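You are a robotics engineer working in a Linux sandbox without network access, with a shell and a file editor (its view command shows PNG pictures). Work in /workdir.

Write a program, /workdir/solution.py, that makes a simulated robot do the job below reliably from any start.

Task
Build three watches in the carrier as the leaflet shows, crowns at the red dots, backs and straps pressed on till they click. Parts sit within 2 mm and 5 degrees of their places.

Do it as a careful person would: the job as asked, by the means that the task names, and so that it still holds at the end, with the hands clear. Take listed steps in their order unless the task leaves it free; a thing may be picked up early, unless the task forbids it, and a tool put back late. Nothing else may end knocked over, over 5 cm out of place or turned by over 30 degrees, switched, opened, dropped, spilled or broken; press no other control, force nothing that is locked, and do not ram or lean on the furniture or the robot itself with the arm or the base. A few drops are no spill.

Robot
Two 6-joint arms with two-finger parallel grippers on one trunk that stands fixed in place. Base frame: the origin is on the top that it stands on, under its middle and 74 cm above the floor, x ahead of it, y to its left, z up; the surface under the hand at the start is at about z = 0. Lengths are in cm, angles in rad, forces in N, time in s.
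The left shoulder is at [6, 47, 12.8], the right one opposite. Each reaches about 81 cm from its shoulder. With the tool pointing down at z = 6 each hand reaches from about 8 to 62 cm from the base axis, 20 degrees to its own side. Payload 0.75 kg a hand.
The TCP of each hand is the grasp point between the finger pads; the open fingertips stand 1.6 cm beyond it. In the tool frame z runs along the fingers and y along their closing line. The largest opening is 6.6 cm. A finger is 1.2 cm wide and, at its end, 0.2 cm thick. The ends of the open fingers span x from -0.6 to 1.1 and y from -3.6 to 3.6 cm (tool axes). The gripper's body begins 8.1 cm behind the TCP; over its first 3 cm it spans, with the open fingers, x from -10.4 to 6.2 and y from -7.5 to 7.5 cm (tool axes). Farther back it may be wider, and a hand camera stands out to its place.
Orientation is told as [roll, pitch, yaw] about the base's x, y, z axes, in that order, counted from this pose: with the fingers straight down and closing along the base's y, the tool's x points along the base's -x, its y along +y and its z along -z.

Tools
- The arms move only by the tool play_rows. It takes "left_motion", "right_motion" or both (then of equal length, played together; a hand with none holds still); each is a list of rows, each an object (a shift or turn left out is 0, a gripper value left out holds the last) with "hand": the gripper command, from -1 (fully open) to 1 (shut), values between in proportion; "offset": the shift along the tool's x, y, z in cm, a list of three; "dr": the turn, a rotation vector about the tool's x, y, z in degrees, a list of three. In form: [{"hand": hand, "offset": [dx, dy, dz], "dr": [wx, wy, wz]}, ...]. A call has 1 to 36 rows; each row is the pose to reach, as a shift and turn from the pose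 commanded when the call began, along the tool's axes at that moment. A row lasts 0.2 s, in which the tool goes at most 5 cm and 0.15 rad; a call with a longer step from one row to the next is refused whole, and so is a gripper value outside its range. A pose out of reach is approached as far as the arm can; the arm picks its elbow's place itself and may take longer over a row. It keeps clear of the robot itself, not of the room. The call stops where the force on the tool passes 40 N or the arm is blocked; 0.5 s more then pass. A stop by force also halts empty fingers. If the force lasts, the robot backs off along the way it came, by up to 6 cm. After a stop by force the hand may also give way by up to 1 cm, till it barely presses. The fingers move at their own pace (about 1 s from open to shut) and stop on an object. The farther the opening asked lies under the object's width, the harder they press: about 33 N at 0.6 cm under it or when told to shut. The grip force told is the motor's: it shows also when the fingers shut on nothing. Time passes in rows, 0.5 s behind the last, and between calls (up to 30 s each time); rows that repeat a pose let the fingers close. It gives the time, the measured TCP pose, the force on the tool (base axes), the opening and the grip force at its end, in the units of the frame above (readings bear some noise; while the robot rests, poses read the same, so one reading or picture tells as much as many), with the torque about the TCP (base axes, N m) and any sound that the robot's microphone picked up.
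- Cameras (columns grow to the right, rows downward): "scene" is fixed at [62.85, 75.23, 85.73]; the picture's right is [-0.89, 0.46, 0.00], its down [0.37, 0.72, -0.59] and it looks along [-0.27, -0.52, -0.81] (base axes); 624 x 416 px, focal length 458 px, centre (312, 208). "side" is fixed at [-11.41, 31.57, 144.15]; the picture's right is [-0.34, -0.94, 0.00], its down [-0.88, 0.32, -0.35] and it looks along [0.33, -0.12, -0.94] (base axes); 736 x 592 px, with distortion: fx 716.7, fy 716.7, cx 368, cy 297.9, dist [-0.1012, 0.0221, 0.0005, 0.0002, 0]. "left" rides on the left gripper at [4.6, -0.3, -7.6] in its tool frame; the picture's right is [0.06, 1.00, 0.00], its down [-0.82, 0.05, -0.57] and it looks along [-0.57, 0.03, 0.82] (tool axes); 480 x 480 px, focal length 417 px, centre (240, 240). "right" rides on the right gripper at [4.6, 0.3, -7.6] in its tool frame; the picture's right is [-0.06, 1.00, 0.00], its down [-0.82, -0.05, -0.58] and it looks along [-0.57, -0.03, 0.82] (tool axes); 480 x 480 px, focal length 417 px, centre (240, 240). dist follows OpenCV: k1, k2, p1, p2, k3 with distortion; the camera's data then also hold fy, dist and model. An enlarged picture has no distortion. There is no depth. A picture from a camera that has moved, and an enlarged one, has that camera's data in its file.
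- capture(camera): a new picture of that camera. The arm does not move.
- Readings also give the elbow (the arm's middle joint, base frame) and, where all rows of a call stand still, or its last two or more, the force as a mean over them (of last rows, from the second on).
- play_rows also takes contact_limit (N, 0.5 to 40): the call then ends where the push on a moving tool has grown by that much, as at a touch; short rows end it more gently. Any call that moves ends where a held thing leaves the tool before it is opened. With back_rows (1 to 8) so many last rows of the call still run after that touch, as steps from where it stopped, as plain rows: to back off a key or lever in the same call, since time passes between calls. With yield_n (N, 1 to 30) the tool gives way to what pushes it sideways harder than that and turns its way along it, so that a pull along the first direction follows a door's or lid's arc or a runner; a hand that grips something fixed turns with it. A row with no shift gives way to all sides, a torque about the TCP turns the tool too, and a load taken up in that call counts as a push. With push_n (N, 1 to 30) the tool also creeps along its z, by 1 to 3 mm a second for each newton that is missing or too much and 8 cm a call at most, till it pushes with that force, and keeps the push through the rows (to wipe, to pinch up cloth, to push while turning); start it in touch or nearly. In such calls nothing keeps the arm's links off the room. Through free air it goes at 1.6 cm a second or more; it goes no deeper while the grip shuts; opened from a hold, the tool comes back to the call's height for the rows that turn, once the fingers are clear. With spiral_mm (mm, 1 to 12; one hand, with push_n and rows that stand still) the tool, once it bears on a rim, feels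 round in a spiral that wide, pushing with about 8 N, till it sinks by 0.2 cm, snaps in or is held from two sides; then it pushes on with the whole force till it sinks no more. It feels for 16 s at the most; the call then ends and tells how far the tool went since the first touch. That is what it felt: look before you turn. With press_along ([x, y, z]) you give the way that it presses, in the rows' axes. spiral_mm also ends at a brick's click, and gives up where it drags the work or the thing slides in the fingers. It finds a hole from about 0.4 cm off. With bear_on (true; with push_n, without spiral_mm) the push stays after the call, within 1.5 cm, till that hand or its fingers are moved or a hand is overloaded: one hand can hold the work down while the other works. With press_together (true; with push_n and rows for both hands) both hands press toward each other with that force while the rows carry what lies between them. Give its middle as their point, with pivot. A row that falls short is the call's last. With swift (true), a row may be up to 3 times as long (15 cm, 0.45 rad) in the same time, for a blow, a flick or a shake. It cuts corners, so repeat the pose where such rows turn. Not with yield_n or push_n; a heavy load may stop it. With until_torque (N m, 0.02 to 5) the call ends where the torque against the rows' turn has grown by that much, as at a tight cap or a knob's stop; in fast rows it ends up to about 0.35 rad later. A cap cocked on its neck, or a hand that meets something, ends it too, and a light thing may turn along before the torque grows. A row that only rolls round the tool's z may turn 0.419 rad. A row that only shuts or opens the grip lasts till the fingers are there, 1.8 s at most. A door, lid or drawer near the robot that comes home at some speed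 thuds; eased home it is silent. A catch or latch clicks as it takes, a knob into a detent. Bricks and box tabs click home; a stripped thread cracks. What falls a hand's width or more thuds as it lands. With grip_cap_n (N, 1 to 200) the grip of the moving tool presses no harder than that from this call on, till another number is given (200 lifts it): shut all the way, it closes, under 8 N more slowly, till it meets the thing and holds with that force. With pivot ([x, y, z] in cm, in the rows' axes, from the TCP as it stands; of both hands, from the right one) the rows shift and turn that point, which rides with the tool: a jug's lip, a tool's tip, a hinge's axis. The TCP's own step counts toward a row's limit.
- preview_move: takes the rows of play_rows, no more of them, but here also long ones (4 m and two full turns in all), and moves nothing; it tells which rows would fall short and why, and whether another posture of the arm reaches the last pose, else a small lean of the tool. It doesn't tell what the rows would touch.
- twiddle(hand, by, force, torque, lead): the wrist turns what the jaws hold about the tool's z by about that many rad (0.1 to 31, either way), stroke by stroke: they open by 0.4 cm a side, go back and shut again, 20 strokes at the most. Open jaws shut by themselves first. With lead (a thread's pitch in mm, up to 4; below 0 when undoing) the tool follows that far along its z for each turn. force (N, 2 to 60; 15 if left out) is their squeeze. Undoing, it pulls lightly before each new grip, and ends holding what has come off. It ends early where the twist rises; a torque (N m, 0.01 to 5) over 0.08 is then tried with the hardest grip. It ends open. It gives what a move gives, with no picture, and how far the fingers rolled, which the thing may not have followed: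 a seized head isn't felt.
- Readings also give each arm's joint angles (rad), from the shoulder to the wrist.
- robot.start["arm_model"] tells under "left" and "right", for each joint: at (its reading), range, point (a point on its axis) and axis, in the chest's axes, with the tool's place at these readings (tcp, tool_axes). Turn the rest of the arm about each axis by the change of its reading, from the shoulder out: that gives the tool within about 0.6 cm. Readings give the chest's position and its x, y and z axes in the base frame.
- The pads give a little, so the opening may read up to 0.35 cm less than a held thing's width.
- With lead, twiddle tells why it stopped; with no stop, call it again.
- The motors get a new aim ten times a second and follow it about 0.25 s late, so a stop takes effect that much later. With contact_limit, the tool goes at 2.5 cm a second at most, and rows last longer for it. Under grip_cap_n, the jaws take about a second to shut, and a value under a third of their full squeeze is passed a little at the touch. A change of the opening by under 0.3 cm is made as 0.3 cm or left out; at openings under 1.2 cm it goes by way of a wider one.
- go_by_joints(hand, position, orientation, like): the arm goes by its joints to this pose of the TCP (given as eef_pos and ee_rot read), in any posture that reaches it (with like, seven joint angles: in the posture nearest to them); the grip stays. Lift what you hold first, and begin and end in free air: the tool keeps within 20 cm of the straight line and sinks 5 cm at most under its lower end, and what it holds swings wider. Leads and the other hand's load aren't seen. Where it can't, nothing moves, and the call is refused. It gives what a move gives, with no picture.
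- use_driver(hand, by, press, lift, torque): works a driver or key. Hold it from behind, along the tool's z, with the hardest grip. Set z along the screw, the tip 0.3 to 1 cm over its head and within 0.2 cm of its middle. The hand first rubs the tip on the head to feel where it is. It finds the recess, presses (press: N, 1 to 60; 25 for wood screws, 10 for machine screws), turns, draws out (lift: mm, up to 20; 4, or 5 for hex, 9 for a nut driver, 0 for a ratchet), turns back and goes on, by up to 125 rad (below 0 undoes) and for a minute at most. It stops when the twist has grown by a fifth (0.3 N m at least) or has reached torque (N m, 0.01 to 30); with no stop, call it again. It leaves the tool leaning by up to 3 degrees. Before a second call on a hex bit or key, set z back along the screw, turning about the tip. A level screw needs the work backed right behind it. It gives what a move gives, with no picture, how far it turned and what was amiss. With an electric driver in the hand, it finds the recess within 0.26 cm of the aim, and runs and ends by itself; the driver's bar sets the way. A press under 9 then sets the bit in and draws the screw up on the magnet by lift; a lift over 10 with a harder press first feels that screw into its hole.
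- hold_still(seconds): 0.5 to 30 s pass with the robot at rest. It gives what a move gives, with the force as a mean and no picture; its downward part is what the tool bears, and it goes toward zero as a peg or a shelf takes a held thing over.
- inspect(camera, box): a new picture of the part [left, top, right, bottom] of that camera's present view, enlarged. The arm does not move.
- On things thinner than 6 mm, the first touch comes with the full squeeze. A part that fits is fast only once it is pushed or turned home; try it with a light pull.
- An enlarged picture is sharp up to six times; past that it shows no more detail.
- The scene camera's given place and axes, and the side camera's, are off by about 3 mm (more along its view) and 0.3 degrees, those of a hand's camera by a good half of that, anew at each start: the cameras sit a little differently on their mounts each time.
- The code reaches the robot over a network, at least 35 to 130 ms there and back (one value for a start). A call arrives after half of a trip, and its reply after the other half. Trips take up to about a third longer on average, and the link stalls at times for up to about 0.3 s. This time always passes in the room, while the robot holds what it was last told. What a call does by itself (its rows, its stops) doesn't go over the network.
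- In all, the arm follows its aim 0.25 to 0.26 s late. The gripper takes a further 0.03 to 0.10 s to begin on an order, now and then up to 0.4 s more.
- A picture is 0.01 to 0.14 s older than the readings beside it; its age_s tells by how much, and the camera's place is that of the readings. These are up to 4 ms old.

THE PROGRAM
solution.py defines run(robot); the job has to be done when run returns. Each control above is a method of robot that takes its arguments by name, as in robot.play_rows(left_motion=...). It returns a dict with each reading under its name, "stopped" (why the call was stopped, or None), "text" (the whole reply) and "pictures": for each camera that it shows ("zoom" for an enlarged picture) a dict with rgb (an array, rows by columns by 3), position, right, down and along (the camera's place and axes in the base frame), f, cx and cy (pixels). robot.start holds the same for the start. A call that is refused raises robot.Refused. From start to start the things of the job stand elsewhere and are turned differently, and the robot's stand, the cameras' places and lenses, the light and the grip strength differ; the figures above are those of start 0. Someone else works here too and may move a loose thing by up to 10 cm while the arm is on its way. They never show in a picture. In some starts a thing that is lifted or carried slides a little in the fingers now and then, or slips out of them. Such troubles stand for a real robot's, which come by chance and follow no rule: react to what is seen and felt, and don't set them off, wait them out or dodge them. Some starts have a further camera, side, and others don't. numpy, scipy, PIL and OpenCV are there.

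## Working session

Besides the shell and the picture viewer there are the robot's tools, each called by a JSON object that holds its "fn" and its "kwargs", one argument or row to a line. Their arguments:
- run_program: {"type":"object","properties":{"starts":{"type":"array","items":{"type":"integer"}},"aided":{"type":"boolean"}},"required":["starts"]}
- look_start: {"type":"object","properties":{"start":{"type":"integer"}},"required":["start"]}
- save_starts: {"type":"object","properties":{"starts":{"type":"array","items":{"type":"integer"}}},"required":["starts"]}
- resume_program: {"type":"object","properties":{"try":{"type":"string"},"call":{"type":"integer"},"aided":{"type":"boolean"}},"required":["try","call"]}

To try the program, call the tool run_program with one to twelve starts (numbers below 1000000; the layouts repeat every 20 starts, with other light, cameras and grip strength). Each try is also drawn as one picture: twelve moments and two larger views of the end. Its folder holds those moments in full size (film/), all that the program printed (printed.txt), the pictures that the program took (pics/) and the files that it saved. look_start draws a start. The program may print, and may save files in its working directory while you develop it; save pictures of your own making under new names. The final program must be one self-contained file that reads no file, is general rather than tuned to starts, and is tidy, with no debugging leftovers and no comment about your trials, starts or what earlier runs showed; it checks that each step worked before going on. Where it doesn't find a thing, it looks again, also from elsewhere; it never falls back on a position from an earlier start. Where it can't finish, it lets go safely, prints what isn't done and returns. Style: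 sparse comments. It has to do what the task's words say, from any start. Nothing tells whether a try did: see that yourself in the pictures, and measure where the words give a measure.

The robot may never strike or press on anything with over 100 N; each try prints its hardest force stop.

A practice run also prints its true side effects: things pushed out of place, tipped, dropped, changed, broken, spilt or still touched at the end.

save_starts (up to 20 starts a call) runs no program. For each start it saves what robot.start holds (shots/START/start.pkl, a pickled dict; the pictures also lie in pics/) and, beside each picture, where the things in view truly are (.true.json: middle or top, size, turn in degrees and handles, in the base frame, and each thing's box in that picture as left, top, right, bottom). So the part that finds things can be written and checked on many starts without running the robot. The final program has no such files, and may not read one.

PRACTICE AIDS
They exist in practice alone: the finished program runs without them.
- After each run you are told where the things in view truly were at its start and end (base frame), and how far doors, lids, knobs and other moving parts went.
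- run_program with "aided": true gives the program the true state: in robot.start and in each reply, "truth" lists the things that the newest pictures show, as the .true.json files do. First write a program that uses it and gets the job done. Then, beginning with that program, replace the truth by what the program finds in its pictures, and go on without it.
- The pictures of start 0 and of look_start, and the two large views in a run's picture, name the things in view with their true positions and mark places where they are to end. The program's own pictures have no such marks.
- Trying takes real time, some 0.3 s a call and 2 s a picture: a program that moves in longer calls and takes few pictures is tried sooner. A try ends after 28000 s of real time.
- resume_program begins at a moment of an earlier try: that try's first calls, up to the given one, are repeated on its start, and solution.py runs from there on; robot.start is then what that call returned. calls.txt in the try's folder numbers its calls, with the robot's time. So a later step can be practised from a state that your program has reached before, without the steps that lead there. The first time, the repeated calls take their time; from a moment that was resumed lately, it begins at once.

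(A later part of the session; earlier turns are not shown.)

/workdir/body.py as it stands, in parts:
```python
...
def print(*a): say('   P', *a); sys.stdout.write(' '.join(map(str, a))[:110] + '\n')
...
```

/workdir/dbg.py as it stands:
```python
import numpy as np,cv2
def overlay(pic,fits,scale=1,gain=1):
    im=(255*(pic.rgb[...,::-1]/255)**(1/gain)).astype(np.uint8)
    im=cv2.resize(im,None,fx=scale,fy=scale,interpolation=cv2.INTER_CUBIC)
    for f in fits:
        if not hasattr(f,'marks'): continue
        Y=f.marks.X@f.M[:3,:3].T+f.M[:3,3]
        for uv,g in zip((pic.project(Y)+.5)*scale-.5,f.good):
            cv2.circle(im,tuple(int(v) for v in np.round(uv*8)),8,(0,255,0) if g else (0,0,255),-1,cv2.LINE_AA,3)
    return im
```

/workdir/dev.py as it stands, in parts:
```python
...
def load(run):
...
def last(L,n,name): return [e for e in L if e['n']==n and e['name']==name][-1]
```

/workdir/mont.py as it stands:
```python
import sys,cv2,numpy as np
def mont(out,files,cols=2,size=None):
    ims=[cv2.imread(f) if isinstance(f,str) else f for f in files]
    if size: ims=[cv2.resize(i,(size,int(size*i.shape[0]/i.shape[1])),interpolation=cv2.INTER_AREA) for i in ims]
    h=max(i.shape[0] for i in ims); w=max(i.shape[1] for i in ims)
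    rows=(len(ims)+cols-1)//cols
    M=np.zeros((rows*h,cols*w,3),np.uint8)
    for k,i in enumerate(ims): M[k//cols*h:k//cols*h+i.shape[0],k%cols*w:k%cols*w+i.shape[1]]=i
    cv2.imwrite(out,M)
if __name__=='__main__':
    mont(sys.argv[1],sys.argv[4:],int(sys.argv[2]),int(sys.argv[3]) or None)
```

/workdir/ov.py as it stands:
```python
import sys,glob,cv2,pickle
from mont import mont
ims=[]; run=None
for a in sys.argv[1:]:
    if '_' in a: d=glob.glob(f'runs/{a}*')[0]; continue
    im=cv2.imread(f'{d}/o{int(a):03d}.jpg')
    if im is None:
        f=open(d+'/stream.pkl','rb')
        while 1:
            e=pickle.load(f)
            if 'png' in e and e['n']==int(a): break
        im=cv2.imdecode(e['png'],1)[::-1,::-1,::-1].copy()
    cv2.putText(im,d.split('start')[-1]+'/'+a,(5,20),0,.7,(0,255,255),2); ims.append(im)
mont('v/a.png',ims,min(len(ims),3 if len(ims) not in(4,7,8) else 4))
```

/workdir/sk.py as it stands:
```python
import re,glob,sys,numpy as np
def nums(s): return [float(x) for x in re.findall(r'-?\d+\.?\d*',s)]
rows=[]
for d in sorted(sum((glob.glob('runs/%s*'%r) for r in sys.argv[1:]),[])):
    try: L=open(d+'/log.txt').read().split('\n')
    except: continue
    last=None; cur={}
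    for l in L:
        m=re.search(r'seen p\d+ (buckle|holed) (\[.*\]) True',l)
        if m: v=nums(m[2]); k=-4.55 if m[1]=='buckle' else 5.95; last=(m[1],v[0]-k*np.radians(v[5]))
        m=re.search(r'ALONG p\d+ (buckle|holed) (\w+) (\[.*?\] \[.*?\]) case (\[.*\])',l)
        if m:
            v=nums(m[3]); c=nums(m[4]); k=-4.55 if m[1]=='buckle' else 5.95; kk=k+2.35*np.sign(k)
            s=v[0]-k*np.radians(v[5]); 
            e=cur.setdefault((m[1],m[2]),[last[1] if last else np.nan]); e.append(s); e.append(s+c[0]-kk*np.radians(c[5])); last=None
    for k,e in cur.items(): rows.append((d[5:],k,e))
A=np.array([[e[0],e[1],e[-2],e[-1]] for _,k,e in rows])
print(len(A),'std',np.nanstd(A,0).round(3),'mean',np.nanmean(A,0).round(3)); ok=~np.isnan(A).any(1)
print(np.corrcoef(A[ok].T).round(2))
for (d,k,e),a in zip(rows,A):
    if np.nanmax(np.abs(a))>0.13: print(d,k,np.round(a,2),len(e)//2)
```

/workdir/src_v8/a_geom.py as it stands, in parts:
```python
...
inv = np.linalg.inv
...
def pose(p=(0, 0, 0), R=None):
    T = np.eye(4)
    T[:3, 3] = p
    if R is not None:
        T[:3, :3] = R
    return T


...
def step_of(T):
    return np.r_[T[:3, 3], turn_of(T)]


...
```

View /workdir/v/a.png

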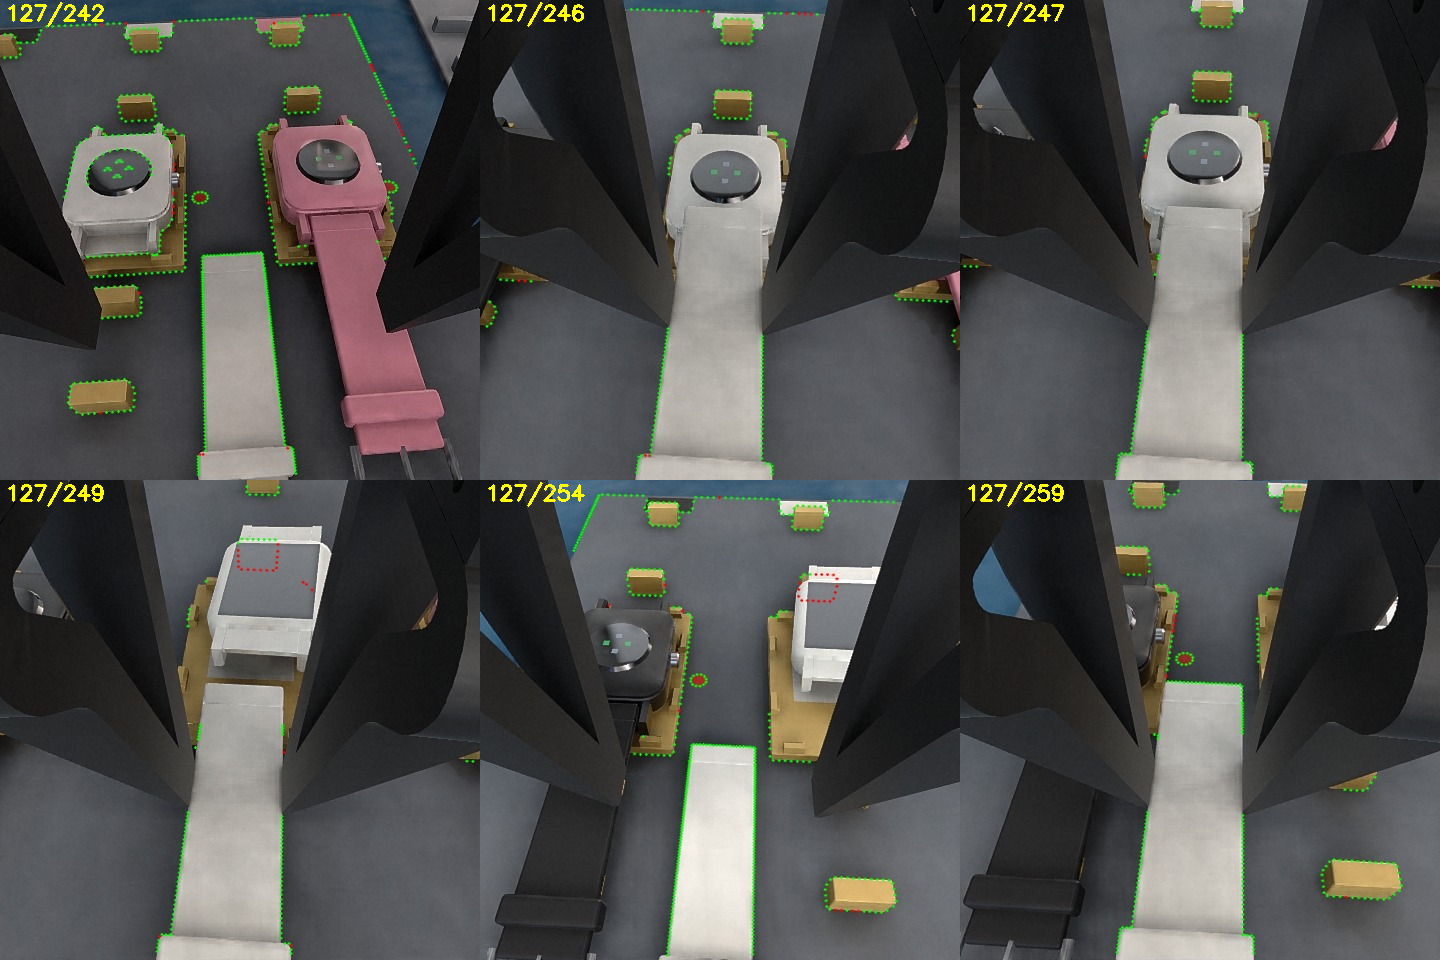

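```bash
cd /workdir && cat dev.py | head -50; sed -n 688,698p runs/054_start127/calls.txt
```

```text
import pickle,glob,sys,time
for f in sorted(glob.glob('/workdir/src/*.py')): exec(compile(open(f).read(),f,'exec'))
from dbg import overlay
from mont import mont
rad=np.radians; deg=np.degrees
np.set_printoptions(suppress=True,linewidth=200)
def start(i): return pickle.load(open(f'/workdir/shots/{i}/start.pkl','rb'))
def repic(d):
    p=Picture.__new__(Picture); p.__dict__.update(d); p.blocked=[(finger_shape(d["opening"],8),d["mount"])]; return p
def survey(n):
    return [(s,repic(d)) for s,d in pickle.load(open(glob.glob(f'/workdir/runs/0[12][90]_start{n}/log.pkl')[0],'rb'))]
SURV=[20,21,23,27,29,31,33,38]
def load(run):
    d=glob.glob(f'/workdir/runs/{run}*')[0]
    if glob.glob(d+'/stream.pkl'):
        P,L=[],[]; f=open(d+'/stream.pkl','rb')
        try:
            while 1:
                e=pickle.load(f); (P if 'png' in e else L).append(e)
        except Exception: pass
    else: P,L=pickle.load(open(d+'/log.pkl','rb'))
    pics={}
    for d in P:
        d=dict(d); d['rgb']=cv2.imdecode(d.pop('png'),1); pics[d['n']]=d
    return pics,L
def shp(name,tint,opening=None):
    return shape_of('carrier',tint or TINTS) if name=='carrier' else finger_shape(opening,8) if name=='?' else shape_of(name,tint)
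def refit(pics,e,**k):
    p=repic(pics[e['n']]); a=dict(M0=e['M0'],doubt=e['doubt'],ground=e['ground'],slide=e['slide'],reach=e['reach'],others=[(shp(n,t,e['opening']),M) for n,t,M in e['others']]); a.update(k)
    return p,fit(p,shp(e['name'],e['tint']),**a)
def crop(p,fs,c,R=100,S=3,gain=1.4):
    im=overlay(p,fs,S,gain); return cv2.getRectSubPix(im,(2*R*S,2*R*S),(float(c[0])*S,float(c[1])*S))[::-1,::-1].copy()
def last(L,n,name): return [e for e in L if e['n']==n and e['name']==name][-1]
688 979.5 s play_rows
689 980.8 s play_rows
690 980.9 s capture
691 982.4 s play_rows
692 983.8 s play_rows
693 985.1 s play_rows
694 985.2 s capture
695 986.7 s play_rows
696 986.8 s capture
697 987.9 s play_rows
698 989.5 s play_rows
```

```bash
cd /workdir && cat > q1.py <<'E'
from dev import *
pics,L=load('054_start127')
seat=pose((0,0,0.035))@pose((0,-2.35,0.325))
for n in (246,247,248,249):
    c=last(L,n,'carrier'); b=last(L,n,'buckle')
    d=step_of(inv(seat)@inv(c['M'])@b['M']); print(n,np.round(d[:3],2),np.round(deg(d[3:]),1), np.round(pics[n]['told'][:3,3],2))
    d=step_of(inv(seat)@inv(c['M0'])@b['M']); print('   prior',np.round(d[:3],2),np.round(deg(d[3:]),1))
E
python q1.py; grep -n "def case_\|def watch\|def buckle\|def nest" -A16 src/c_parts.py | head -90; python ov.py 054_start127 247 248 249
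```

```text
246 [-0.   -0.19  1.83] [ 0.1 -0.  -0.3] [14.66  9.42 13.08]
   prior [-0.   -0.19  1.83] [ 0.1 -0.  -0.3]
247 [ 0.05 -0.13  0.87] [ 0.1  0.1 -0.4] [14.69  9.43 12.12]
   prior [ 0.01 -0.11  0.88] [ 0.1 -0.1 -0.4]
248 [ 0.02 -0.13  0.89] [ 0.3  0.3 -0.5] [14.66  9.45 12.11]
   prior [ 0.02 -0.13  0.89] [ 0.3  0.2 -0.5]
249 [-0.1  -0.01  0.28] [0.8 0.6 0. ] [14.82  9.55 11.42]
   prior [-0.13 -0.01  0.17] [ 0.9  0.2 -0.1]
12:def nest_shape(tint, x=0.0, s=None):
13-    s = (s or Shape()).prism(rect(x - 2.297, x + 2.297, -3.555, 3.555), PLATE, 0, 'gold')
14-    s.label(rect(x - 1.39, x + 1.39, -1.196, 1.196), 0, tint).label(disc(x + 2.9, 0, 0.326), PLATE, 'dot')
15-    for y in (5.536, -4.925, -8.015):
16-        s.prism(rect(x - 0.794, x + 0.794, y - 0.3, y + 0.3), PLATE, 0.645, 'gold')
17-    for k in CORNERS:
18-        s.prism(rect(2.08, 2.305, 1.095, 1.905) * k + [x, 0], 0, 0.375, 'gold')
19-        s.prism(rect(1.195, 1.905, 3.28, 3.507) * k + [x, 0], 0, 0.375, 'gold')
20-    return s
21-
22-
23-def carrier_shape(tints):
24-    s = Shape().prism(rect(-12.46, 12.46, -12.46, FAR_EDGE), PLATE - 0.92, PLATE, 'plate')
25-    for x, tint in zip(LANES, tints):
26-        nest_shape(tint, x, s).prism(rect(x - 0.794, x + 0.794, 11.435, 12.035), PLATE, 0.645, 'gold')
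27-        s.label(rect(x - 1.42, x + 1.42, 12.99, 14.64), PLATE, tint)
28-    return s
--
31:def case_shape(tint):
32-    def wall(inset, z):
33-        return raised(rounded(1.953 - inset, 2.302 - inset, 0.795 - inset), z)
34-    s = Shape().ring([wall(0, 0.24), wall(0, 0.99), wall(0.04, 1.05), wall(0.21, 1.05), wall(0.314, 0.94),
35-                      wall(0.314, 0.24)], tint)
36-    s.prism(rounded(1.85, 2.2, 0.7), 0.25, 0.295, tint, False)
37-    s.label(rect(-1.293, 1.293, -1.645, 1.645), 0.295, 'screen').label(rect(-0.3, 0.897, -1.248, -0.35), 0.3, 'flex')
38-    for k in CORNERS:
39-        s.prism(rect(1.16, 1.488, 2.15, 3.158) * k, 0.13, 0.94, tint)
40-    for k in CORNERS[:2]:
41-        s.prism(rect(-1.17, 1.17, 2.2, 3.105) * k, 0.16, 0.323, tint)
42-    s.loft([np.c_[np.full(12, x), disc(0, 0.635, 0.3)] for x in (1.93, 2.17)], 'other', False)
43-    return s.prism(np.array([[-1.7, 1.215], [-0.865, 2.05], [-1.55, 1.9]]), 0.29, 0.745, 'gold')
44-
45-
46-def board_shape(_=None):
47-    def wall(inset, z):
--
75:def watch_shape(tint):
76-    return case_shape(tint).join(back_shape(tint), pose((0, 0, 0.78)))
77-
78-
79-def holed_shape(tint):
80-    s = Shape().prism(rect(-1.083, 1.083, 0.025, 0.74), 0.07, 0.598, tint)
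81-    s.prism(np.vstack([rounded(1.091, 11.87, 0.9)[:10], [[-1.091, 0.65], [1.091, 0.65]]]), 0.285, 0.6, tint)
82-    return with_holes(s, tint, 0.6)
83-
84-
85-def with_holes(s, tint, z):
86-    for k in range(8):
87-        s.label(rect(-0.2, 0.2, -0.1, 0.1) + [0, 5.575 + 0.7 * k], z, 'tray' if tint == 'black' else 'black')
88-    return s
89-
90-
91:def buckle_shape(tint):
92-    s = Shape().prism(rect(-1.083, 1.083, -0.74, -0.025), 0.07, 0.598, tint)
93-    s.prism(rect(-1.091, 1.091, -7.83, -0.65), 0.31, 0.6, tint).prism(rect(-1.27, 1.27, -7.11, -6.46), 0.18, 0.8, tint)
94-    for x in (-1.25, 0, 1.25):
95-        s.prism(rect(x - 0.12, x + 0.12, -9.0, -7.5), 0.35, 0.6, 'other', False)
96-    return s.prism(rect(-1.25, 1.25, -9.15, -8.9), 0.35, 0.6, 'other', False)
97-
98-
99-def finger_shape(opening, length=5.636):
100-    """Both fingers, from the point midway between their ends, in the tool's axes."""
101-    s = Shape()
102-    tip = rect(-0.505, 0.505, 0.002, 0.153)
103-    root = tip + (rect(-2.39, 1.685, 0.506, 2.484) - tip) * length / 5.636
104-    for k in CORNERS[:2]:
105-        s.loft([raised((tip + [0, opening / 2]) * k, 0), raised((root + [0, opening / 2]) * k, -length)], 'finger')
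106-    return s
107-
```

View /workdir/v/a.png

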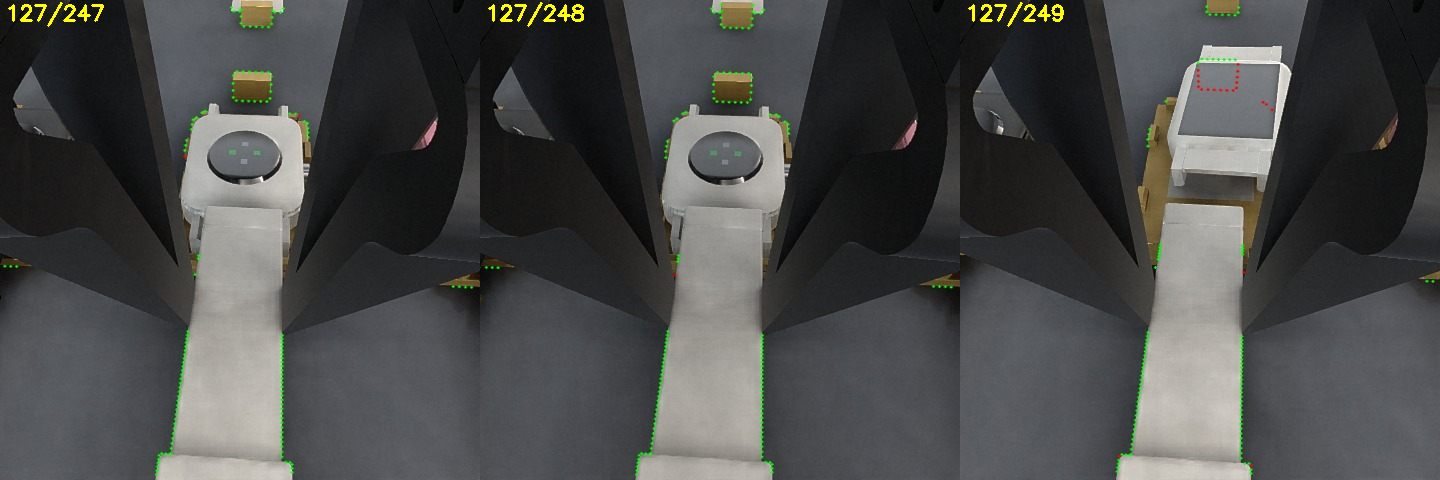

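```bash
cd /workdir && for r in 121 123 126 128 129; do echo == $r; grep -E "   P |EVENT" runs/054_start$r/log.txt | grep -v "heard: snap'" | cut -c1-150; grep -c "heard: snap" runs/054_start$r/log.txt; done; for r in 120 122 124 125; do grep -c "heard: snap" runs/054_start$r/log.txt;  grep "pop'" runs/054_start$r/log.txt; done; python sk.py 054
```

```text
== 121
[ 703 c466]    EVENT stopped in row 4 (right hand): the held thing left the tool; the commanded pose is now the []
[ 703 c466]    P the right arm was stopped: stopped in row 4 (right hand): the held thing left the tool; the commanded pose is now the measured one
[1369 c911]    P the three watches are built
[1369 c911]    P real 1393.3656113147736
9
== 123
[ 115 c65]    P the case of the black watch is not where it was seen
[1378 c958]    P the three watches are built
[1378 c958]    P real 1443.9158890247345
9
== 126
[  95 c48]    P the carrier is not where it was
[ 901 c644]    EVENT stopped in row 6 (right hand): the held thing left the tool; the commanded pose is now the []
[ 901 c644]    P the right arm was stopped: stopped in row 6 (right hand): the held thing left the tool; the commanded pose is now the measured one
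[ 939 c667]    EVENT stopped in row 9 (right hand): the held thing left the tool; the commanded pose is now the []
[ 939 c667]    P the right arm was stopped: stopped in row 9 (right hand): the held thing left the tool; the commanded pose is now the measured one
[1418 c964]    P the three watches are built
[1418 c964]    P real 1432.8294019699097
9
== 128
[ 126 c67]    EVENT stopped in row 16 (left hand): the held thing left the tool; the commanded pose is now the []
[ 126 c67]    P the left arm was stopped: stopped in row 16 (left hand): the held thing left the tool; the commanded pose is now the measured one
[ 510 c319]    EVENT stopped in row 4 (right hand): the held thing left the tool; the commanded pose is now the []
[ 510 c319]    P the right arm was stopped: stopped in row 4 (right hand): the held thing left the tool; the commanded pose is now the measured one
[1364 c929]    EVENT stopped in row 5 (left hand): the held thing left the tool; the commanded pose is now the  []
[1364 c929]    P the left arm was stopped: stopped in row 5 (left hand): the held thing left the tool; the commanded pose is now the measured one
[1414 c951]    EVENT stopped in row 5 (left hand): the held thing left the tool; the commanded pose is now the  []
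[1414 c951]    P the left arm was stopped: stopped in row 5 (left hand): the held thing left the tool; the commanded pose is now the measured one
[1606 c1060]    P the three watches are built
[1606 c1060]    P real 1570.575914144516
9
== 129
[ 410 c275]    P the cell of the pink watch is not where it was put
[ 608 c443]    EVENT stopped in row 12 (right hand): the held thing left the tool; the commanded pose is now th []
[ 608 c443]    P the right arm was stopped: stopped in row 12 (right hand): the held thing left the tool; the commanded pose is now the measured one
[ 691 c500]    EVENT stopped in row 8 (right hand): the held thing left the tool; the commanded pose is now the []
[ 691 c500]    P the right arm was stopped: stopped in row 8 (right hand): the held thing left the tool; the commanded pose is now the measured one
[1348 c905]    P the three watches are built
[1348 c905]    P real 1351.759479045868
9
9
9
9
9
58 std [0.042 0.017 0.    0.047] mean [-0.004 -0.003  0.     0.017]
[[ 1.    0.05   nan  0.02]
 [ 0.05  1.     nan -0.08]
 [  nan   nan   nan   nan]
 [ 0.02 -0.08   nan  1.  ]]
numpy/lib/_function_base_impl.py:3065: RuntimeWarning: invalid value encountered in divide
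  c /= stddev[:, None]
numpy/lib/_function_base_impl.py:3066: RuntimeWarning: invalid value encountered in divide
  c /= stddev[None, :]
```

```bash
cd /workdir && T(){ awk -v a=$2 -v b=$3 '{t=substr($0,2,4)+0} t>=a&&t<=b' runs/$1/log.txt | sed -E 's/ +/ /g' | cut -c1-125; }; T 054_start126 70 112; echo; T 054_start129 385 425 | head -30; echo; grep -n "43\|stop" runs/054_start128/calls.txt | grep -v -E "^[0-9]+:[0-9]+ [0-9.]+ s (play_rows|capture|inspect)$" | head
```

```text
[ 70 c35] fit p13 carrier share 0.71 n 178 err 0.68 moved [-0. 0.03 0.02] [-0.2 -0.1 -0. ]
[ 70 c35] fit p13 case share 0.94 n 171 err 0.36 moved [-0. 0.01 -0.01] [ 0.4 -0.4 0.2]
[ 70 c35] seen p13 case [-4.01 -8.53 -0.41] [ 0.4 -0.5 0.5] away
[ 70 c35] fit p13 case share 0.93 n 170 err 0.39 moved [ 0. 0. -0.] [ 0. -0. -0.2]
[ 70 c35] put [ 4. -8.6]
[ 83 c38] fit p14 carrier share 0.86 n 190 err 0.55 moved [ 0.1 -0.32 -0.01] [-0.5 -0.1 1.4]
[ 83 c38] fit p14 carrier share 0.85 n 188 err 0.55 moved [ 0. -0. -0.] [-0. -0. 0.]
[ 83 c38] fit p14 case share 0.96 n 208 err 0.41 moved [ 0. 0. -0.] [ 0. -0. -0.]
[ 84 c39] fingers 5.60 -> 5.61 0.2 [ 27. -3.42 4.62 -87.76]
[ 87 c42] fit p15 carrier share 0.87 n 145 err 0.58 moved [-0.07 -0.07 0.05] [0.3 0.2 0.3]
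[ 87 c42] fit p15 case share 0.94 n 203 err 0.36 moved [ 0.01 -0.01 0. ] [-0. -0. 0.1]
[ 87 c42] servo True p15 [ 0.01 -0.11 -0.01] [-0.7 0.4 -0.3] r 48
[ 89 c44] fit p16 carrier share 0.83 n 159 err 0.60 moved [-0.03 0.01 -0. ] [ 0. -0. 0.1]
[ 89 c44] fit p16 case share 0.92 n 189 err 0.37 moved [-0. -0. 0.] [-0. -0. -0.]
[ 89 c44] servo True p16 [0.08 0.09 0.06] [ 0.3 -0.2 -0.1] r 48
[ 91 c45] fingers 0.00 -> 4.54 8.7 [ 26.68 -3.65 1.52 -85.98]
[ 92 c46] picked case of the pink watch right heading -0 lean 0 opening 4.54 8.8 [-0.08 0. 0.06] [ 0. -0.3 0. ]
[ 95 c48] fit p17 carrier share 0.27 n 35 err 0.56 moved [-0.19 -0.17 -0.06] [-0.1 -0.2 -0.6]
[ 95 c48] fit p17 carrier share 0.27 n 35 err 0.56 moved [-0.19 -0.17 -0.06] [-0.1 -0.2 -0.6]
[ 95 c48] fit p17 case share 0.98 n 198 err 0.34 moved [ 0.01 -0.01 0. ] [-0.1 -0.6 0. ]
[ 95 c48] fit p17 carrier share 0.28 n 35 err 0.57 moved [ 0. 0. -0.01] [-0. -0.1 -0. ]
[ 95 c48] ! put the carrier is not where it was
[ 95 c48] P the carrier is not where it was
[ 96 c49] fingers 0.00 -> 4.54 8.9 [ 35.45 -7.14 4.1 -86.27]
[ 99 c51] fit p18 carrier share 0.75 n 90 err 0.42 moved [ 0.07 0.02 -0.07] [ 0. -0.4 -0.2]
[ 99 c51] fit p18 case share 0.97 n 208 err 0.40 moved [-0. 0. 0.] [ 0. -0.1 -0. ]
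[ 99 c51] fit p18 carrier share 0.77 n 95 err 0.49 moved [ 0. -0. -0.] [-0. 0. -0.]
[ 101 c53] fit p19 case share 0.98 n 211 err 0.48 moved [-0. -0. 0.] [-0. -0. 0.]
[ 101 c53] fit p19 carrier share 0.85 n 117 err 0.55 moved [-0.06 -0.03 0.06] [0. 0.3 0.1]
[ 101 c53] servo True p19 [ 0.06 -0.01 -0.01] [-0. -0.2 -0. ] r 48
[ 102 c55] fit p20 case share 0.95 n 198 err 0.40 moved [ 0. -0. -0.] [-0. -0.1 0. ]
[ 102 c55] fit p20 carrier share 0.86 n 131 err 0.57 moved [0.01 0. 0.03] [0. 0.1 0.1]
[ 102 c55] servo True p20 [ 0.06 -0.01 -0.04] [-0.2 -0.1 -0.2] r 48
[ 104 c56] fingers 5.34 -> 5.33 0.1 [ 26.63 -3.67 1.56 -86.42]
[ 107 c59] fit p21 carrier share 0.88 n 214 err 0.53 moved [ 0.08 0.1 -0.06] [-0.4 -0.2 -0.4]
[ 107 c59] fit p21 case share 0.96 n 197 err 0.38 moved [ 0.01 0.02 -0.04] [ 0.4 -0.7 0.1]
[ 107 c59] seen p21 case [-3.97 -8.52 -0.45] [ 0.4 -0.8 -0.1] away
[ 107 c59] fit p21 case share 0.96 n 197 err 0.43 moved [-0.01 0. -0. ] [ 0. -0. -0.2]
[ 107 c59] put [ 4. -8.6]
[ 110 c61] fit p22 carrier share 0.83 n 166 err 0.61 moved [-0.02 -0.05 0.04] [0.1 0. 0.1]
[ 110 c61] fit p22 carrier share 0.84 n 167 err 0.61 moved [-0. -0. 0.] [0. 0. 0.]
[ 110 c61] fit p22 case share 0.95 n 201 err 0.38 moved [ 0. -0. -0.] [ 0. -0. -0.]
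[ 112 c62] fingers 5.60 -> 5.5 0.0 [ 26.69 -3.72 4.81 -86.91]

[ 389 c257] fit p93 carrier share 0.94 n 160 err 0.31 moved [-0.04 0.03 0.01] [-0.1 0. -0.1]
[ 389 c258] fit p94 cell share 0.86 n 206 err 0.33 moved [ 0.02 -0.02 -0.02] [ 0. -0.2 0. ]
[ 389 c258] fit p93 carrier share 0.94 n 161 err 0.31 moved [ 0. -0. 0.] [-0. -0. 0.]
[ 392 c262] fit p96 cell share 0.88 n 218 err 0.26 moved [ 0. 0. -0.] [ 0. -0.1 -0.1]
[ 392 c262] fit p95 carrier share 0.95 n 134 err 0.32 moved [-0. -0.01 -0.02] [ 0. 0. -0.1]
[ 392 c262] servo True p96 [-0.05 0.04 -0.05] [-0.2 0.1 0. ] r 55
[ 394 c265] fit p98 cell share 0.88 n 221 err 0.27 moved [ 0. -0. 0.] [-0. -0.1 -0.1]
[ 394 c265] fit p97 carrier share 0.95 n 121 err 0.40 moved [ 0.04 -0. -0.02] [-0. 0. 0.]
[ 394 c265] servo True p98 [-0.03 0.08 -0.1 ] [ 0. 0.1 -0.3] r 55
[ 396 c266] fingers 2.85 -> 2.84 0.0 [24.97 -4.21 1.01 0.05]
[ 399 c269] fit p99 carrier share 0.92 n 393 err 0.49 moved [-0.02 0.02 -0. ] [ 0.1 -0. 0.1]
[ 399 c269] fit p99 case share 0.88 n 64 err 0.38 moved [0.01 0.01 0. ] [-0. -0. 0.1]
[ 399 c270] fit p100 cell share 0.82 n 317 err 0.33 moved [-0.02 0. -0.09] [-0.1 -0. 0.2]
[ 399 c270] seen p100 cell [-4.2 -9.66 -0.94] [-0.2 -0. -0.5] away
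[ 399 c271] fit p101 cell share 0.73 n 193 err 0.33 moved [-0.01 -0.01 -0. ] [-0. -0. 0.]
[ 399 c271] put [ 4. -10.]
[ 410 c274] fit p102 carrier share 0.90 n 229 err 0.47 moved [ 0.07 0.01 -0.01] [-0.1 0. -0. ]
[ 410 c274] fit p102 carrier share 0.86 n 225 err 0.44 moved [ 0. 0. -0.] [ 0. -0. -0.]
[ 410 c275] fit p103 cell share 0.11 n 21 err 0.72 moved [-0. 0.1 0. ] [ 0. -0. 1.3]
[ 410 c275] ! pick the cell of the pink watch is not where it was put
[ 410 c275] P the cell of the pink watch is not where it was put
[ 413 c277] fit p104 carrier share 0.83 n 339 err 0.62 moved [ 0.14 -0. -0.12] [-0.1 -0.6 0.2]
[ 413 c277] strays p104 cell known [25.1 -3.9] 1.72 [ 27.86 -5.89 1.4 -82.89] t22
[ 413 c277] strays p104 cell under known [25.1 -3.9] 1.70 [27.62 -5.87 1.23 91.75] t18
[ 419 c279] fit p105 carrier share 0.74 n 255 err 0.61 moved [ 0.04 0.16 -0.08] [-0.3 -0.5 0.1]
[ 421 c281] fit p106 carrier share 0.77 n 302 err 0.57 moved [ 0.05 -0.12 -0.04] [ 0.3 -0.2 -0.2]
[ 421 c281] strays p105 cell known [27.9 -5.9] 1.75 [ 27.66 -5.59 1.64 -87.74] t8
[ 421 c281] strays p106 cell known [27.9 -5.9] 1.83 [ 27.78 -5.57 1.2 -86.17] t10
[ 421 c281] fit p105 cell share 1.00 n 59 err 0.24 moved [-0. 0. 0.] [ 0.1 0.1 -0. ]
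[ 421 c281] fit p106 cell share 0.89 n 47 err 0.52 moved [-0.08 0.03 -0.16] [-0. 0.1 -0.4]
```

```bash
cd /workdir && awk '{t=substr($0,2,4)+0} t>=112&&t<=140' runs/054_start126/log.txt | sed -E 's/ +/ /g' | cut -c1-125 | grep -E "carrier|put|pick"; python ov.py 054_start126 17 25 26; grep -n "carrier is not" runs/051_start115/log.txt | head -2
```

```text
[ 113 c64] fit p23 carrier share 0.80 n 135 err 0.47 moved [-0.01 -0.03 -0.04] [-0.1 0.1 -0.1]
[ 115 c66] fit p24 carrier share 0.81 n 136 err 0.59 moved [-0.02 -0.05 0.03] [ 0.4 -0. 0.3]
[ 117 c68] fit p25 carrier share 0.82 n 147 err 0.58 moved [-0.02 0.03 -0.01] [-0.1 0. -0. ]
[ 120 c70] picked case of the pink watch right heading -0 lean 0 opening 4.54 9.4 [-0.06 -0. -0. ] [ 0. -0.3 -0. ]
[ 123 c72] fit p26 carrier share 0.36 n 52 err 0.58 moved [ 0.16 -0.21 0.01] [-0.2 0. -0.2]
[ 123 c72] fit p26 carrier share 0.89 n 124 err 0.43 moved [ 0.71 -0.19 0.13] [-0.3 1. -0.3]
[ 123 c72] fit p26 carrier share 0.89 n 124 err 0.43 moved [-0. -0. 0.] [-0. 0. 0.]
[ 127 c76] fit p27 carrier share 0.88 n 149 err 0.40 moved [-0.06 -0.11 -0.09] [ 0. -0.1 0.2]
[ 132 c80] fit p28 carrier share 0.88 n 154 err 0.41 moved [-0.04 0. -0. ] [-0. 0. 0.]
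[ 136 c84] fit p29 carrier share 0.90 n 155 err 0.43 moved [ 0.03 -0.01 0.01] [-0. -0. 0.]
[ 138 c86] fit p30 carrier share 0.90 n 153 err 0.39 moved [-0. 0. 0.01] [-0. 0.1 0. ]
[ 139 c88] fit p31 carrier share 0.89 n 146 err 0.40 moved [-0.02 -0.02 -0.03] [-0.3 -0.1 -0. ]
130:[ 170 c93]   ! put the carrier is not where it was
131:[ 170 c93]    P the carrier is not where it was
```

View /workdir/v/a.png

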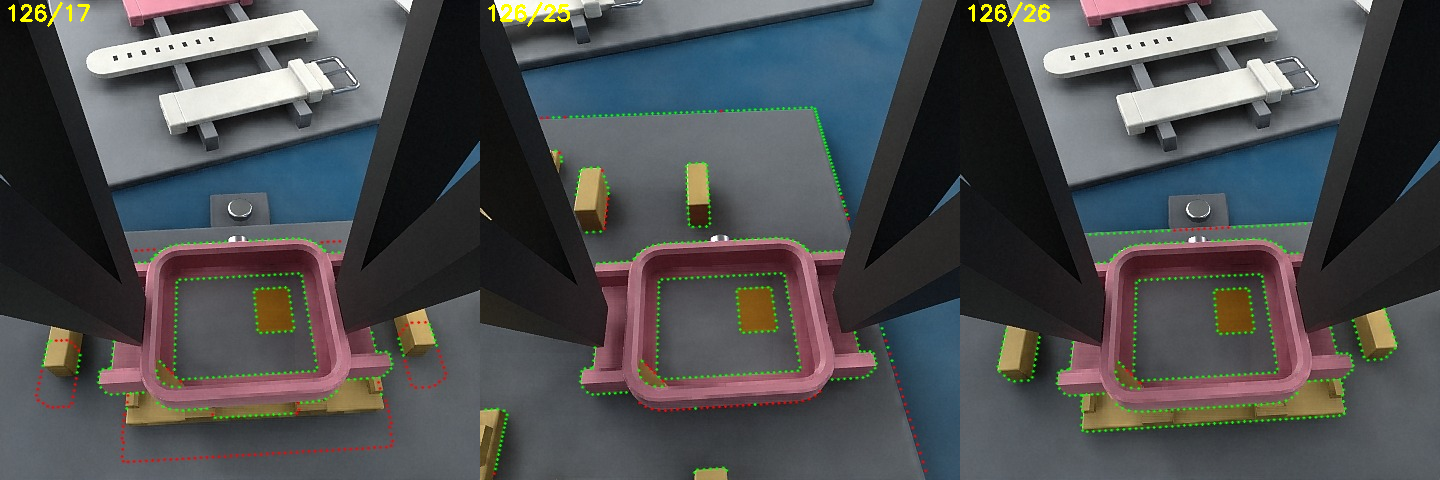

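```bash
cd /workdir && sed -n '/^def fit/,$p' src/b_view.py; sed -n 108,129p src/c_parts.py; cat src/c_stray.py
```

```text
def fit(pic, shape, M0, doubt, others=(), ground='mat', slide=0, reach=8, creases=False, fingers=False):
    """Fit the pose of shape in the camera, from the guess M0 with the given doubts (own axes, cm and rad)."""
    M = M0.copy()
    prior = np.diag(1 / np.asarray(doubt, float) ** 2) if np.ndim(doubt) == 1 else inv(doubt)

    def look(crease):
        return Marks(pic, [(shape, M)] + list(others), ground, creases=crease, fingers=fingers)

    marks = look(False)
    if len(marks.X) < 8:
        return Fit(M0)
    if slide:
        shift, _ = marks.slide(pic, M, slide)
        M[:2, 3] += shift * apply(M, marks.X)[:, 2].mean() / pic.f
    reaches = [r for r in (16, 11, 8, 5.5, 4, 3, 2.5, 2.5) if r <= reach]
    for k, r in enumerate(reaches):
        if (k == 0 and slide) or r in (8, 4) or (creases and r == 3):
            marks = look(creases and r <= 3)
            if len(marks.X) < 8:
                return Fit(M0)
        marks.seek(pic, M, r)
        for _ in range(3):
            H, g = marks.pull(pic, M, r)
            M = M @ step_pose(np.linalg.solve(H + prior, g - prior @ step_of(inv(M0) @ M)))
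    return marks.result(M)

def underside_shape(kind, tint):
    upper = shape_of(kind, tint)
    s = Shape().join(upper, pose((0, 0, upper.corners()[:, 2].max()), DOWN))
    if kind == 'case':
        s.loft([raised(rounded(1.953, 2.302, 0.795), 0.81), raised(rounded(1.75, 2.1, 0.6), 1.05)], tint, False)
        s.label(rounded(1.66, 2.0, 0.5), 1.05, 'glass')
    elif kind == 'cell':
        s.label(rect(-1.045, 1.045, -1.251, 1.251), 0.375, 'white')
    elif kind == 'back':
        s.prism(rounded(1.6, 1.95, 0.48), 0.34, 0.6, tint)
    elif kind == 'holed':
        with_holes(s, tint, 0.318)
    return s


@lru_cache(None)
def shape_of(kind, tint=None):
    if kind.endswith(' under'):
        return underside_shape(kind.split()[0], tint)
    return {'carrier': carrier_shape, 'nest': nest_shape, 'case': case_shape, 'board': board_shape, 'cell': cell_shape,
            'back': back_shape, 'watch': watch_shape, 'buckle': buckle_shape, 'holed': holed_shape}[kind](tint)


# ---------------------------------------------------------------- finding a dropped thing

FINE = 6.0
BEARINGS = 16
# The ranges of log(red / green), log(blue / green) and log(brightness / that of the ground) on each material.
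GREY, ANY = ((-0.1, 0.1), (-0.13, 0.16)), (-9, 9)
LOOKS = {'mat': ((-9, -0.25), (0.1, 9), ANY), 'plate': (*GREY, (-0.3, 0.2)), 'tray': (*GREY, (-0.3, 0.2)),
         'black': (*GREY, (-9, -0.3)), 'lens': (*GREY, (-9, -0.3)), 'white': (*GREY, (0.15, 9)),
         'pink': ((0.22, 0.9), (0, 0.3), ANY), 'pcb': ((0.18, 9), (-0.3, 0.3), (-9, 0.45)), 'dot': ((0.8, 9), ANY, ANY),
         'gold': ((0.08, 0.3), (-0.7, -0.22), ANY), 'tape': ((0.05, 0.45), (-9, -0.75), ANY),
         'flex': ((0.15, 9), (-9, -0.5), ANY), 'green': ((-9, -0.3), (-9, -0.1), ANY)}
RANGES = np.array([LOOKS.get(name, (*GREY, ANY)) for name in MATERIALS], np.float32)


class Evidence:
    """How strongly the colours at a grid of pixels speak for a material, and against what is known to be there."""

    def __init__(self, pic, uv):
        def trace(scene, at):
            return [a.reshape(at.shape[:2]) for a in cast(pic, scene, at.reshape(-1, 2), 'mat')[1::2]]

        coarse = np.stack(np.meshgrid(*(np.arange(2.0, n, 4) for n in pic.size)), -1)
        light = pic.sample(coarse, 1.2).mean(-1)
        ground = cv2.medianBlur(np.where(trace(pic.blocked, coarse)[1] < 0, light, np.median(light)).astype(np.uint8), 39)
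        ground = cv2.remap(ground, (uv / 4).astype(np.float32), None, cv2.INTER_LINEAR, borderMode=cv2.BORDER_REPLICATE)
        r, g, b = np.moveaxis(pic.sample(uv) + 6, -1, 0)
        self.colour = np.log(np.stack([r / g, b / g, (r + g + b) / 3 / (ground + 6.0)], -1))
        self.known, owner = trace(pic.known + pic.blocked, uv)
        self.seen = pic.inside(uv) & (self.known != FINGER)
        self.explained = np.maximum(self.suits(self.known), self.suits(TRAY) * (owner < 0))

    def suits(self, material):
        off = np.maximum(RANGES[material, :, 0] - self.colour, 0) + np.maximum(self.colour - RANGES[material, :, 1], 0)
        return np.exp(-0.5 * ((off / [0.06, 0.06, 0.12]) ** 2).sum(-1))

    def of(self, material):
        return self.seen * (self.suits(material) * (1.6 - 0.8 * self.explained) - 0.6)


def shares(material):
    """A weight for each sample of a thing's materials, by which the small ones count too."""
    weight = np.bincount(material)[material] ** -0.5
    return weight / weight.sum()


@lru_cache(None)
def top_view(kind, tint):
    """A thing as seen from above, round its middle: its marks, with the way across them and their sort of edge,
    and samples of its faces, with their materials."""
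    pic = Picture({'rgb': np.zeros((400, 400, 3)), 'f': 1e3, 'cx': 200, 'cy': 200, 'position': (0, 0, 50),
                   'right': (1, 0, 0), 'down': (0, -1, 0), 'along': (0, 0, -1)})
    middle = bounds(kind).mean(0)
    scene = [(shape_of(kind, tint), inv(pic.told) @ pose(-middle))]
    marks = Marks(pic, scene, 'plate')
    pick = np.arange(0, len(marks.X), len(marks.X) // 130 + 1)
    sign = np.where(marks.change[:, :1] < 0, -1, 1)
    sorts, sort = np.unique(np.round(2 * marks.change * sign)[pick] + 0.0, axis=0, return_inverse=True)
    uv = np.random.default_rng(0).permutation(np.mgrid[60:340:2, 60:340:2].reshape(2, -1).T.astype(float))
    depth, material, _, owner = cast(pic, scene, uv, 'mat')
    groups = [np.flatnonzero((material == k) & (owner == 0)) for k in range(OTHER)]
    scale = 70 / sum(len(group) ** 0.5 for group in groups)
    faces = np.concatenate([group[:int(np.ceil(scale * len(group) ** 0.5))] for group in groups])
    return ((marks.X - middle)[pick], raised(marks.across * [1, -1] * sign, 0)[pick], sort.ravel(), unit(sorts),
            apply(pic.told, pic.rays(uv[faces]) * depth[faces, None]), material[faces])


@lru_cache(None)
def attitudes(kind):
    """The turns in which a thing may come to lie."""
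    size = np.ptp(bounds(kind), axis=0)
    steepest = np.minimum(0.65, 2.6 / size[1::-1])
    tilts = [(0, 0, 0)] + [(*(share * steepest * [np.cos(a), np.sin(a)]), 0)
                           for share, count in ((0.55, 6), (1, 8)) for a in np.arange(count) * 2 * np.pi / count]
    count = 4 * int(3 + 2 * size.max())
    return np.array([turn([0, 0, yaw]) @ turn(tilt) for yaw in np.arange(count) * 2 * np.pi / count for tilt in tilts])


def edge_maps(pic, uv, evidence, sorts):
    """For each sort of edge and each bearing, how clearly the pixels uv show such an edge nearby that is new."""
    old = cv2.morphologyEx(evidence.known.astype(np.uint8), cv2.MORPH_GRADIENT, disc_kernel(1)) > 0
    weight = cv2.erode(evidence.seen.astype(np.uint8), np.ones((5, 5))) * np.where(old, 50, 100)
    slopes = np.stack(np.gradient(pic.sample(uv, 1.2), axis=(0, 1)), 2)
    maps = []
    for change in sorts:
        slope = slopes @ change
        steep = norm(slope, axis=-1)
        clear = weight * np.tanh(steep / 14) * (steep / (norm(slopes, axis=(2, 3)) + 1))
        maps.append([cv2.dilate((clear * np.maximum(unit(slope) @ [np.cos(a), np.sin(a)], 0) ** 6).astype(np.int16),
                                disc_kernel(1)) for a in np.arange(BEARINGS) * 2 * np.pi / BEARINGS])
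    return maps


def likely_poses(pic, kind, tint, xy, reach, most=6):
    """The poses of a thing's middle, within reach of xy, at which its edges and colours match the picture best."""
    X, across, sort, sorts, faces, material = top_view(kind, tint)
    rim, span = int(1.6 * FINE * norm(X, axis=1).max()) + 2, int(2 * reach * FINE)
    middle = np.array([*xy, 1.4])
    corner = pose(middle - np.array([1, 1, 0]) * (rim + span / 2) / FINE)
    k = np.arange(span + 2 * rim) / FINE
    uv = pic.project(apply(inv(pic.eye) @ corner, np.stack(np.meshgrid(k, k, [0.0], indexing='ij'), -1)[:, :, 0]))
    evidence = Evidence(pic, uv)
    edges = edge_maps(pic, uv, evidence, sorts)
    colours = {m: (100 * len(X) / len(faces) * evidence.of(m)).astype(np.int16) for m in set(material)}
    for m in colours:
        if (material == m).sum() < 10:
            colours[m] = cv2.dilate(colours[m], disc_kernel(1))
    ray = middle - pic.eye[:3, 3]
    onto = np.c_[np.eye(2), -ray[:2] / ray[2]]
    best, which = np.zeros((span, span), np.int16), np.zeros((span, span), int)
    for index, R in enumerate(attitudes(kind)):
        at = np.clip(np.round(np.vstack([X, faces]) @ (onto @ R).T * FINE).astype(int) + rim, 0, 2 * rim)
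        way = across[:, :2] @ inv((onto @ R)[:, :2])
        bearing = np.round(np.arctan2(way[:, 1], way[:, 0]) / (2 * np.pi) * BEARINGS).astype(int)
        maps = [edges[s][b] for s, b in zip(sort, bearing)] + [colours[m] for m in material]
        score = np.full_like(best, -40 * len(X) * (1 - R[2, 2]))
        for (i, j), values in zip(at.tolist(), maps):
            score += values[i:i + span, j:j + span]
        np.copyto(which, index, where=score > best)
        np.maximum(best, score, out=best)
    peaks = np.argwhere((best == cv2.dilate(best, disc_kernel(3))) & (best > max(35 * len(X), 0.6 * best.max())))
    for i, j in sorted(peaks, key=lambda at: -best[at[0], at[1]])[:most]:
        yield corner @ pose(((i + rim) / FINE, (j + rim) / FINE, 0), attitudes(kind)[which[i, j]])


def colour_match(pic, scene):
    """The mean evidence for scene[0] in the picture, and the part of it in view."""
    shape, M = scene[0]
    box = np.clip(pic.project(apply(M, shape.corners())), -pic.size, 2 * pic.size)
    pitch = max(1.0, np.sqrt(np.prod(np.ptp(box, axis=0)) / 5000))
    uv = np.stack(np.meshgrid(*(np.arange(a, b + pitch, pitch) for a, b in zip(box.min(0), box.max(0)))), -1)
    material, owner = (a.reshape(uv.shape[:2]) for a in cast(pic, scene[:1], uv.reshape(-1, 2), 'mat')[1::2])
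    evidence = Evidence(pic, uv)
    own = (owner == 0) & (material != OTHER)
    seen = own & evidence.seen & (cast(pic, scene, uv.reshape(-1, 2), 'mat')[3] == 0).reshape(own.shape)
    return (shares(material[seen]) @ evidence.of(material)[seen], seen.sum() / own.sum()) if seen.any() else (0, 0)


def strays(pic, kind, tint, xy, reach):
    """Where the picture may show a dropped thing, lying anyhow within reach of xy: (merit, pose), the best first."""
    shape, middle = shape_of(kind, tint), pose(bounds(kind).mean(0))
    found = []
    for at in likely_poses(pic, kind, tint, xy, reach):
        f = fit(pic, shape, inv(pic.eye) @ at @ inv(middle), [1, 1, 1, 0.2, 0.2, 0.2], pic.blocked, 'plate',
                0.3 * pic.f / norm((at - pic.eye)[:3, 3]), 5.5)
        match, shown = colour_match(pic, [(shape, f.M)])
        T = pic.eye @ f.M
        if shown > 0.6 and abs((T @ middle)[2, 3] - 1.5) < 3.5 and T[2, 2] > 0.5 and f.share > 0.35:
            found.append((f.share + match, T))
    return sorted(found, key=lambda pair: -pair[0])


def fit_pair(pics, kind, tint, T):
    """Fit a thing that lies about at T in two pictures at once: its merit, and its pose as the second picture has it."""
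    shape, middle = shape_of(kind, tint), bounds(kind).mean(0)
    a, b = (apply(pic.eye @ fit(pic, shape, inv(pic.eye) @ T, [0.3, 0.3, 0.3, 0.02, 0.02, 0.05], pic.blocked, 'plate',
                                25, 5.5).M, middle) for pic in pics)
    T = first = pose(b - apply(T, middle)) @ T
    # Unless both pictures show the carrier, the way from one camera to the other is only roughly known.
    gap, slack = a - b, 0.06 if all(pic.known for pic in pics) else 0.4
    prior = np.diag(1 / np.array([1, 1, 1, 0.2, 0.2, 0.2, slack, slack, slack]) ** 2)

    def seen():
        return inv(pics[0].eye) @ pose(gap) @ T, inv(pics[1].eye) @ T

    for reach in (8, 5.5, 4, 3, 2.5):
        scenes = [[(shape, M)] + pic.known * (reach < 5) + pic.blocked for pic, M in zip(pics, seen())]
        marks = [Marks(pic, scene, 'plate') for pic, scene in zip(pics, scenes)]
        if min(len(m.X) for m in marks) < 8:
            return 0.0, T
        for m, pic, M in zip(marks, pics, seen()):
            m.seek(pic, M, reach)
        for _ in range(3):
            H, g = prior.copy(), -prior @ np.r_[step_of(inv(first) @ T), gap]
            for m, pic, M, k in zip(marks, pics, seen(), (1, 0)):
                J = np.c_[np.eye(6), k * np.eye(6, 3) @ T[:3, :3].T]
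                own, pull = m.pull(pic, M, reach)
                H, g = H + J.T @ own @ J, g + J.T @ pull
            step = np.linalg.solve(H, g)
            T, gap = T @ step_pose(step[:6]), gap + step[6:]
    match, shown = np.mean([colour_match(pic, scene) for pic, scene in zip(pics, scenes)], 0)
    if shown < 0.45 or T[2, 2] < 0.4 or not -1 < apply(T, middle)[2] < 4.8:
        return 0.0, T
    signs = np.mean([telltale(pic, kind, tint, M) for pic, M in zip(pics, seen())])
    share = np.mean([m.result(T).share for m in marks])
    if DEBUG: DEBUG(match, share, signs, gap)
    if kind.startswith('cell') and tilt_of(T) < 0.2:
        # So small a thing does not show so slight a tilt.
        T = flat(*apply(T, middle), yaw_of(T)) @ pose(-middle)
    return match + share + signs, T


def telltale(pic, kind, tint, M):
    """The merit that a thing at M gains or loses by the signs that tell it from its likes."""
    like = Likeness(pic, [(shape_of(kind, tint), M)] + pic.blocked)
    if like.tint(tint) != tint:
        return -0.3
    if kind in ('buckle', 'holed'):
        return 0.7 if strap_shows(pic, kind, M) else -0.3
    if kind in SIGNS and like.signed(kind):
        return 0.5
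    return -0.5 if kind.startswith('cell') else 0.0
```

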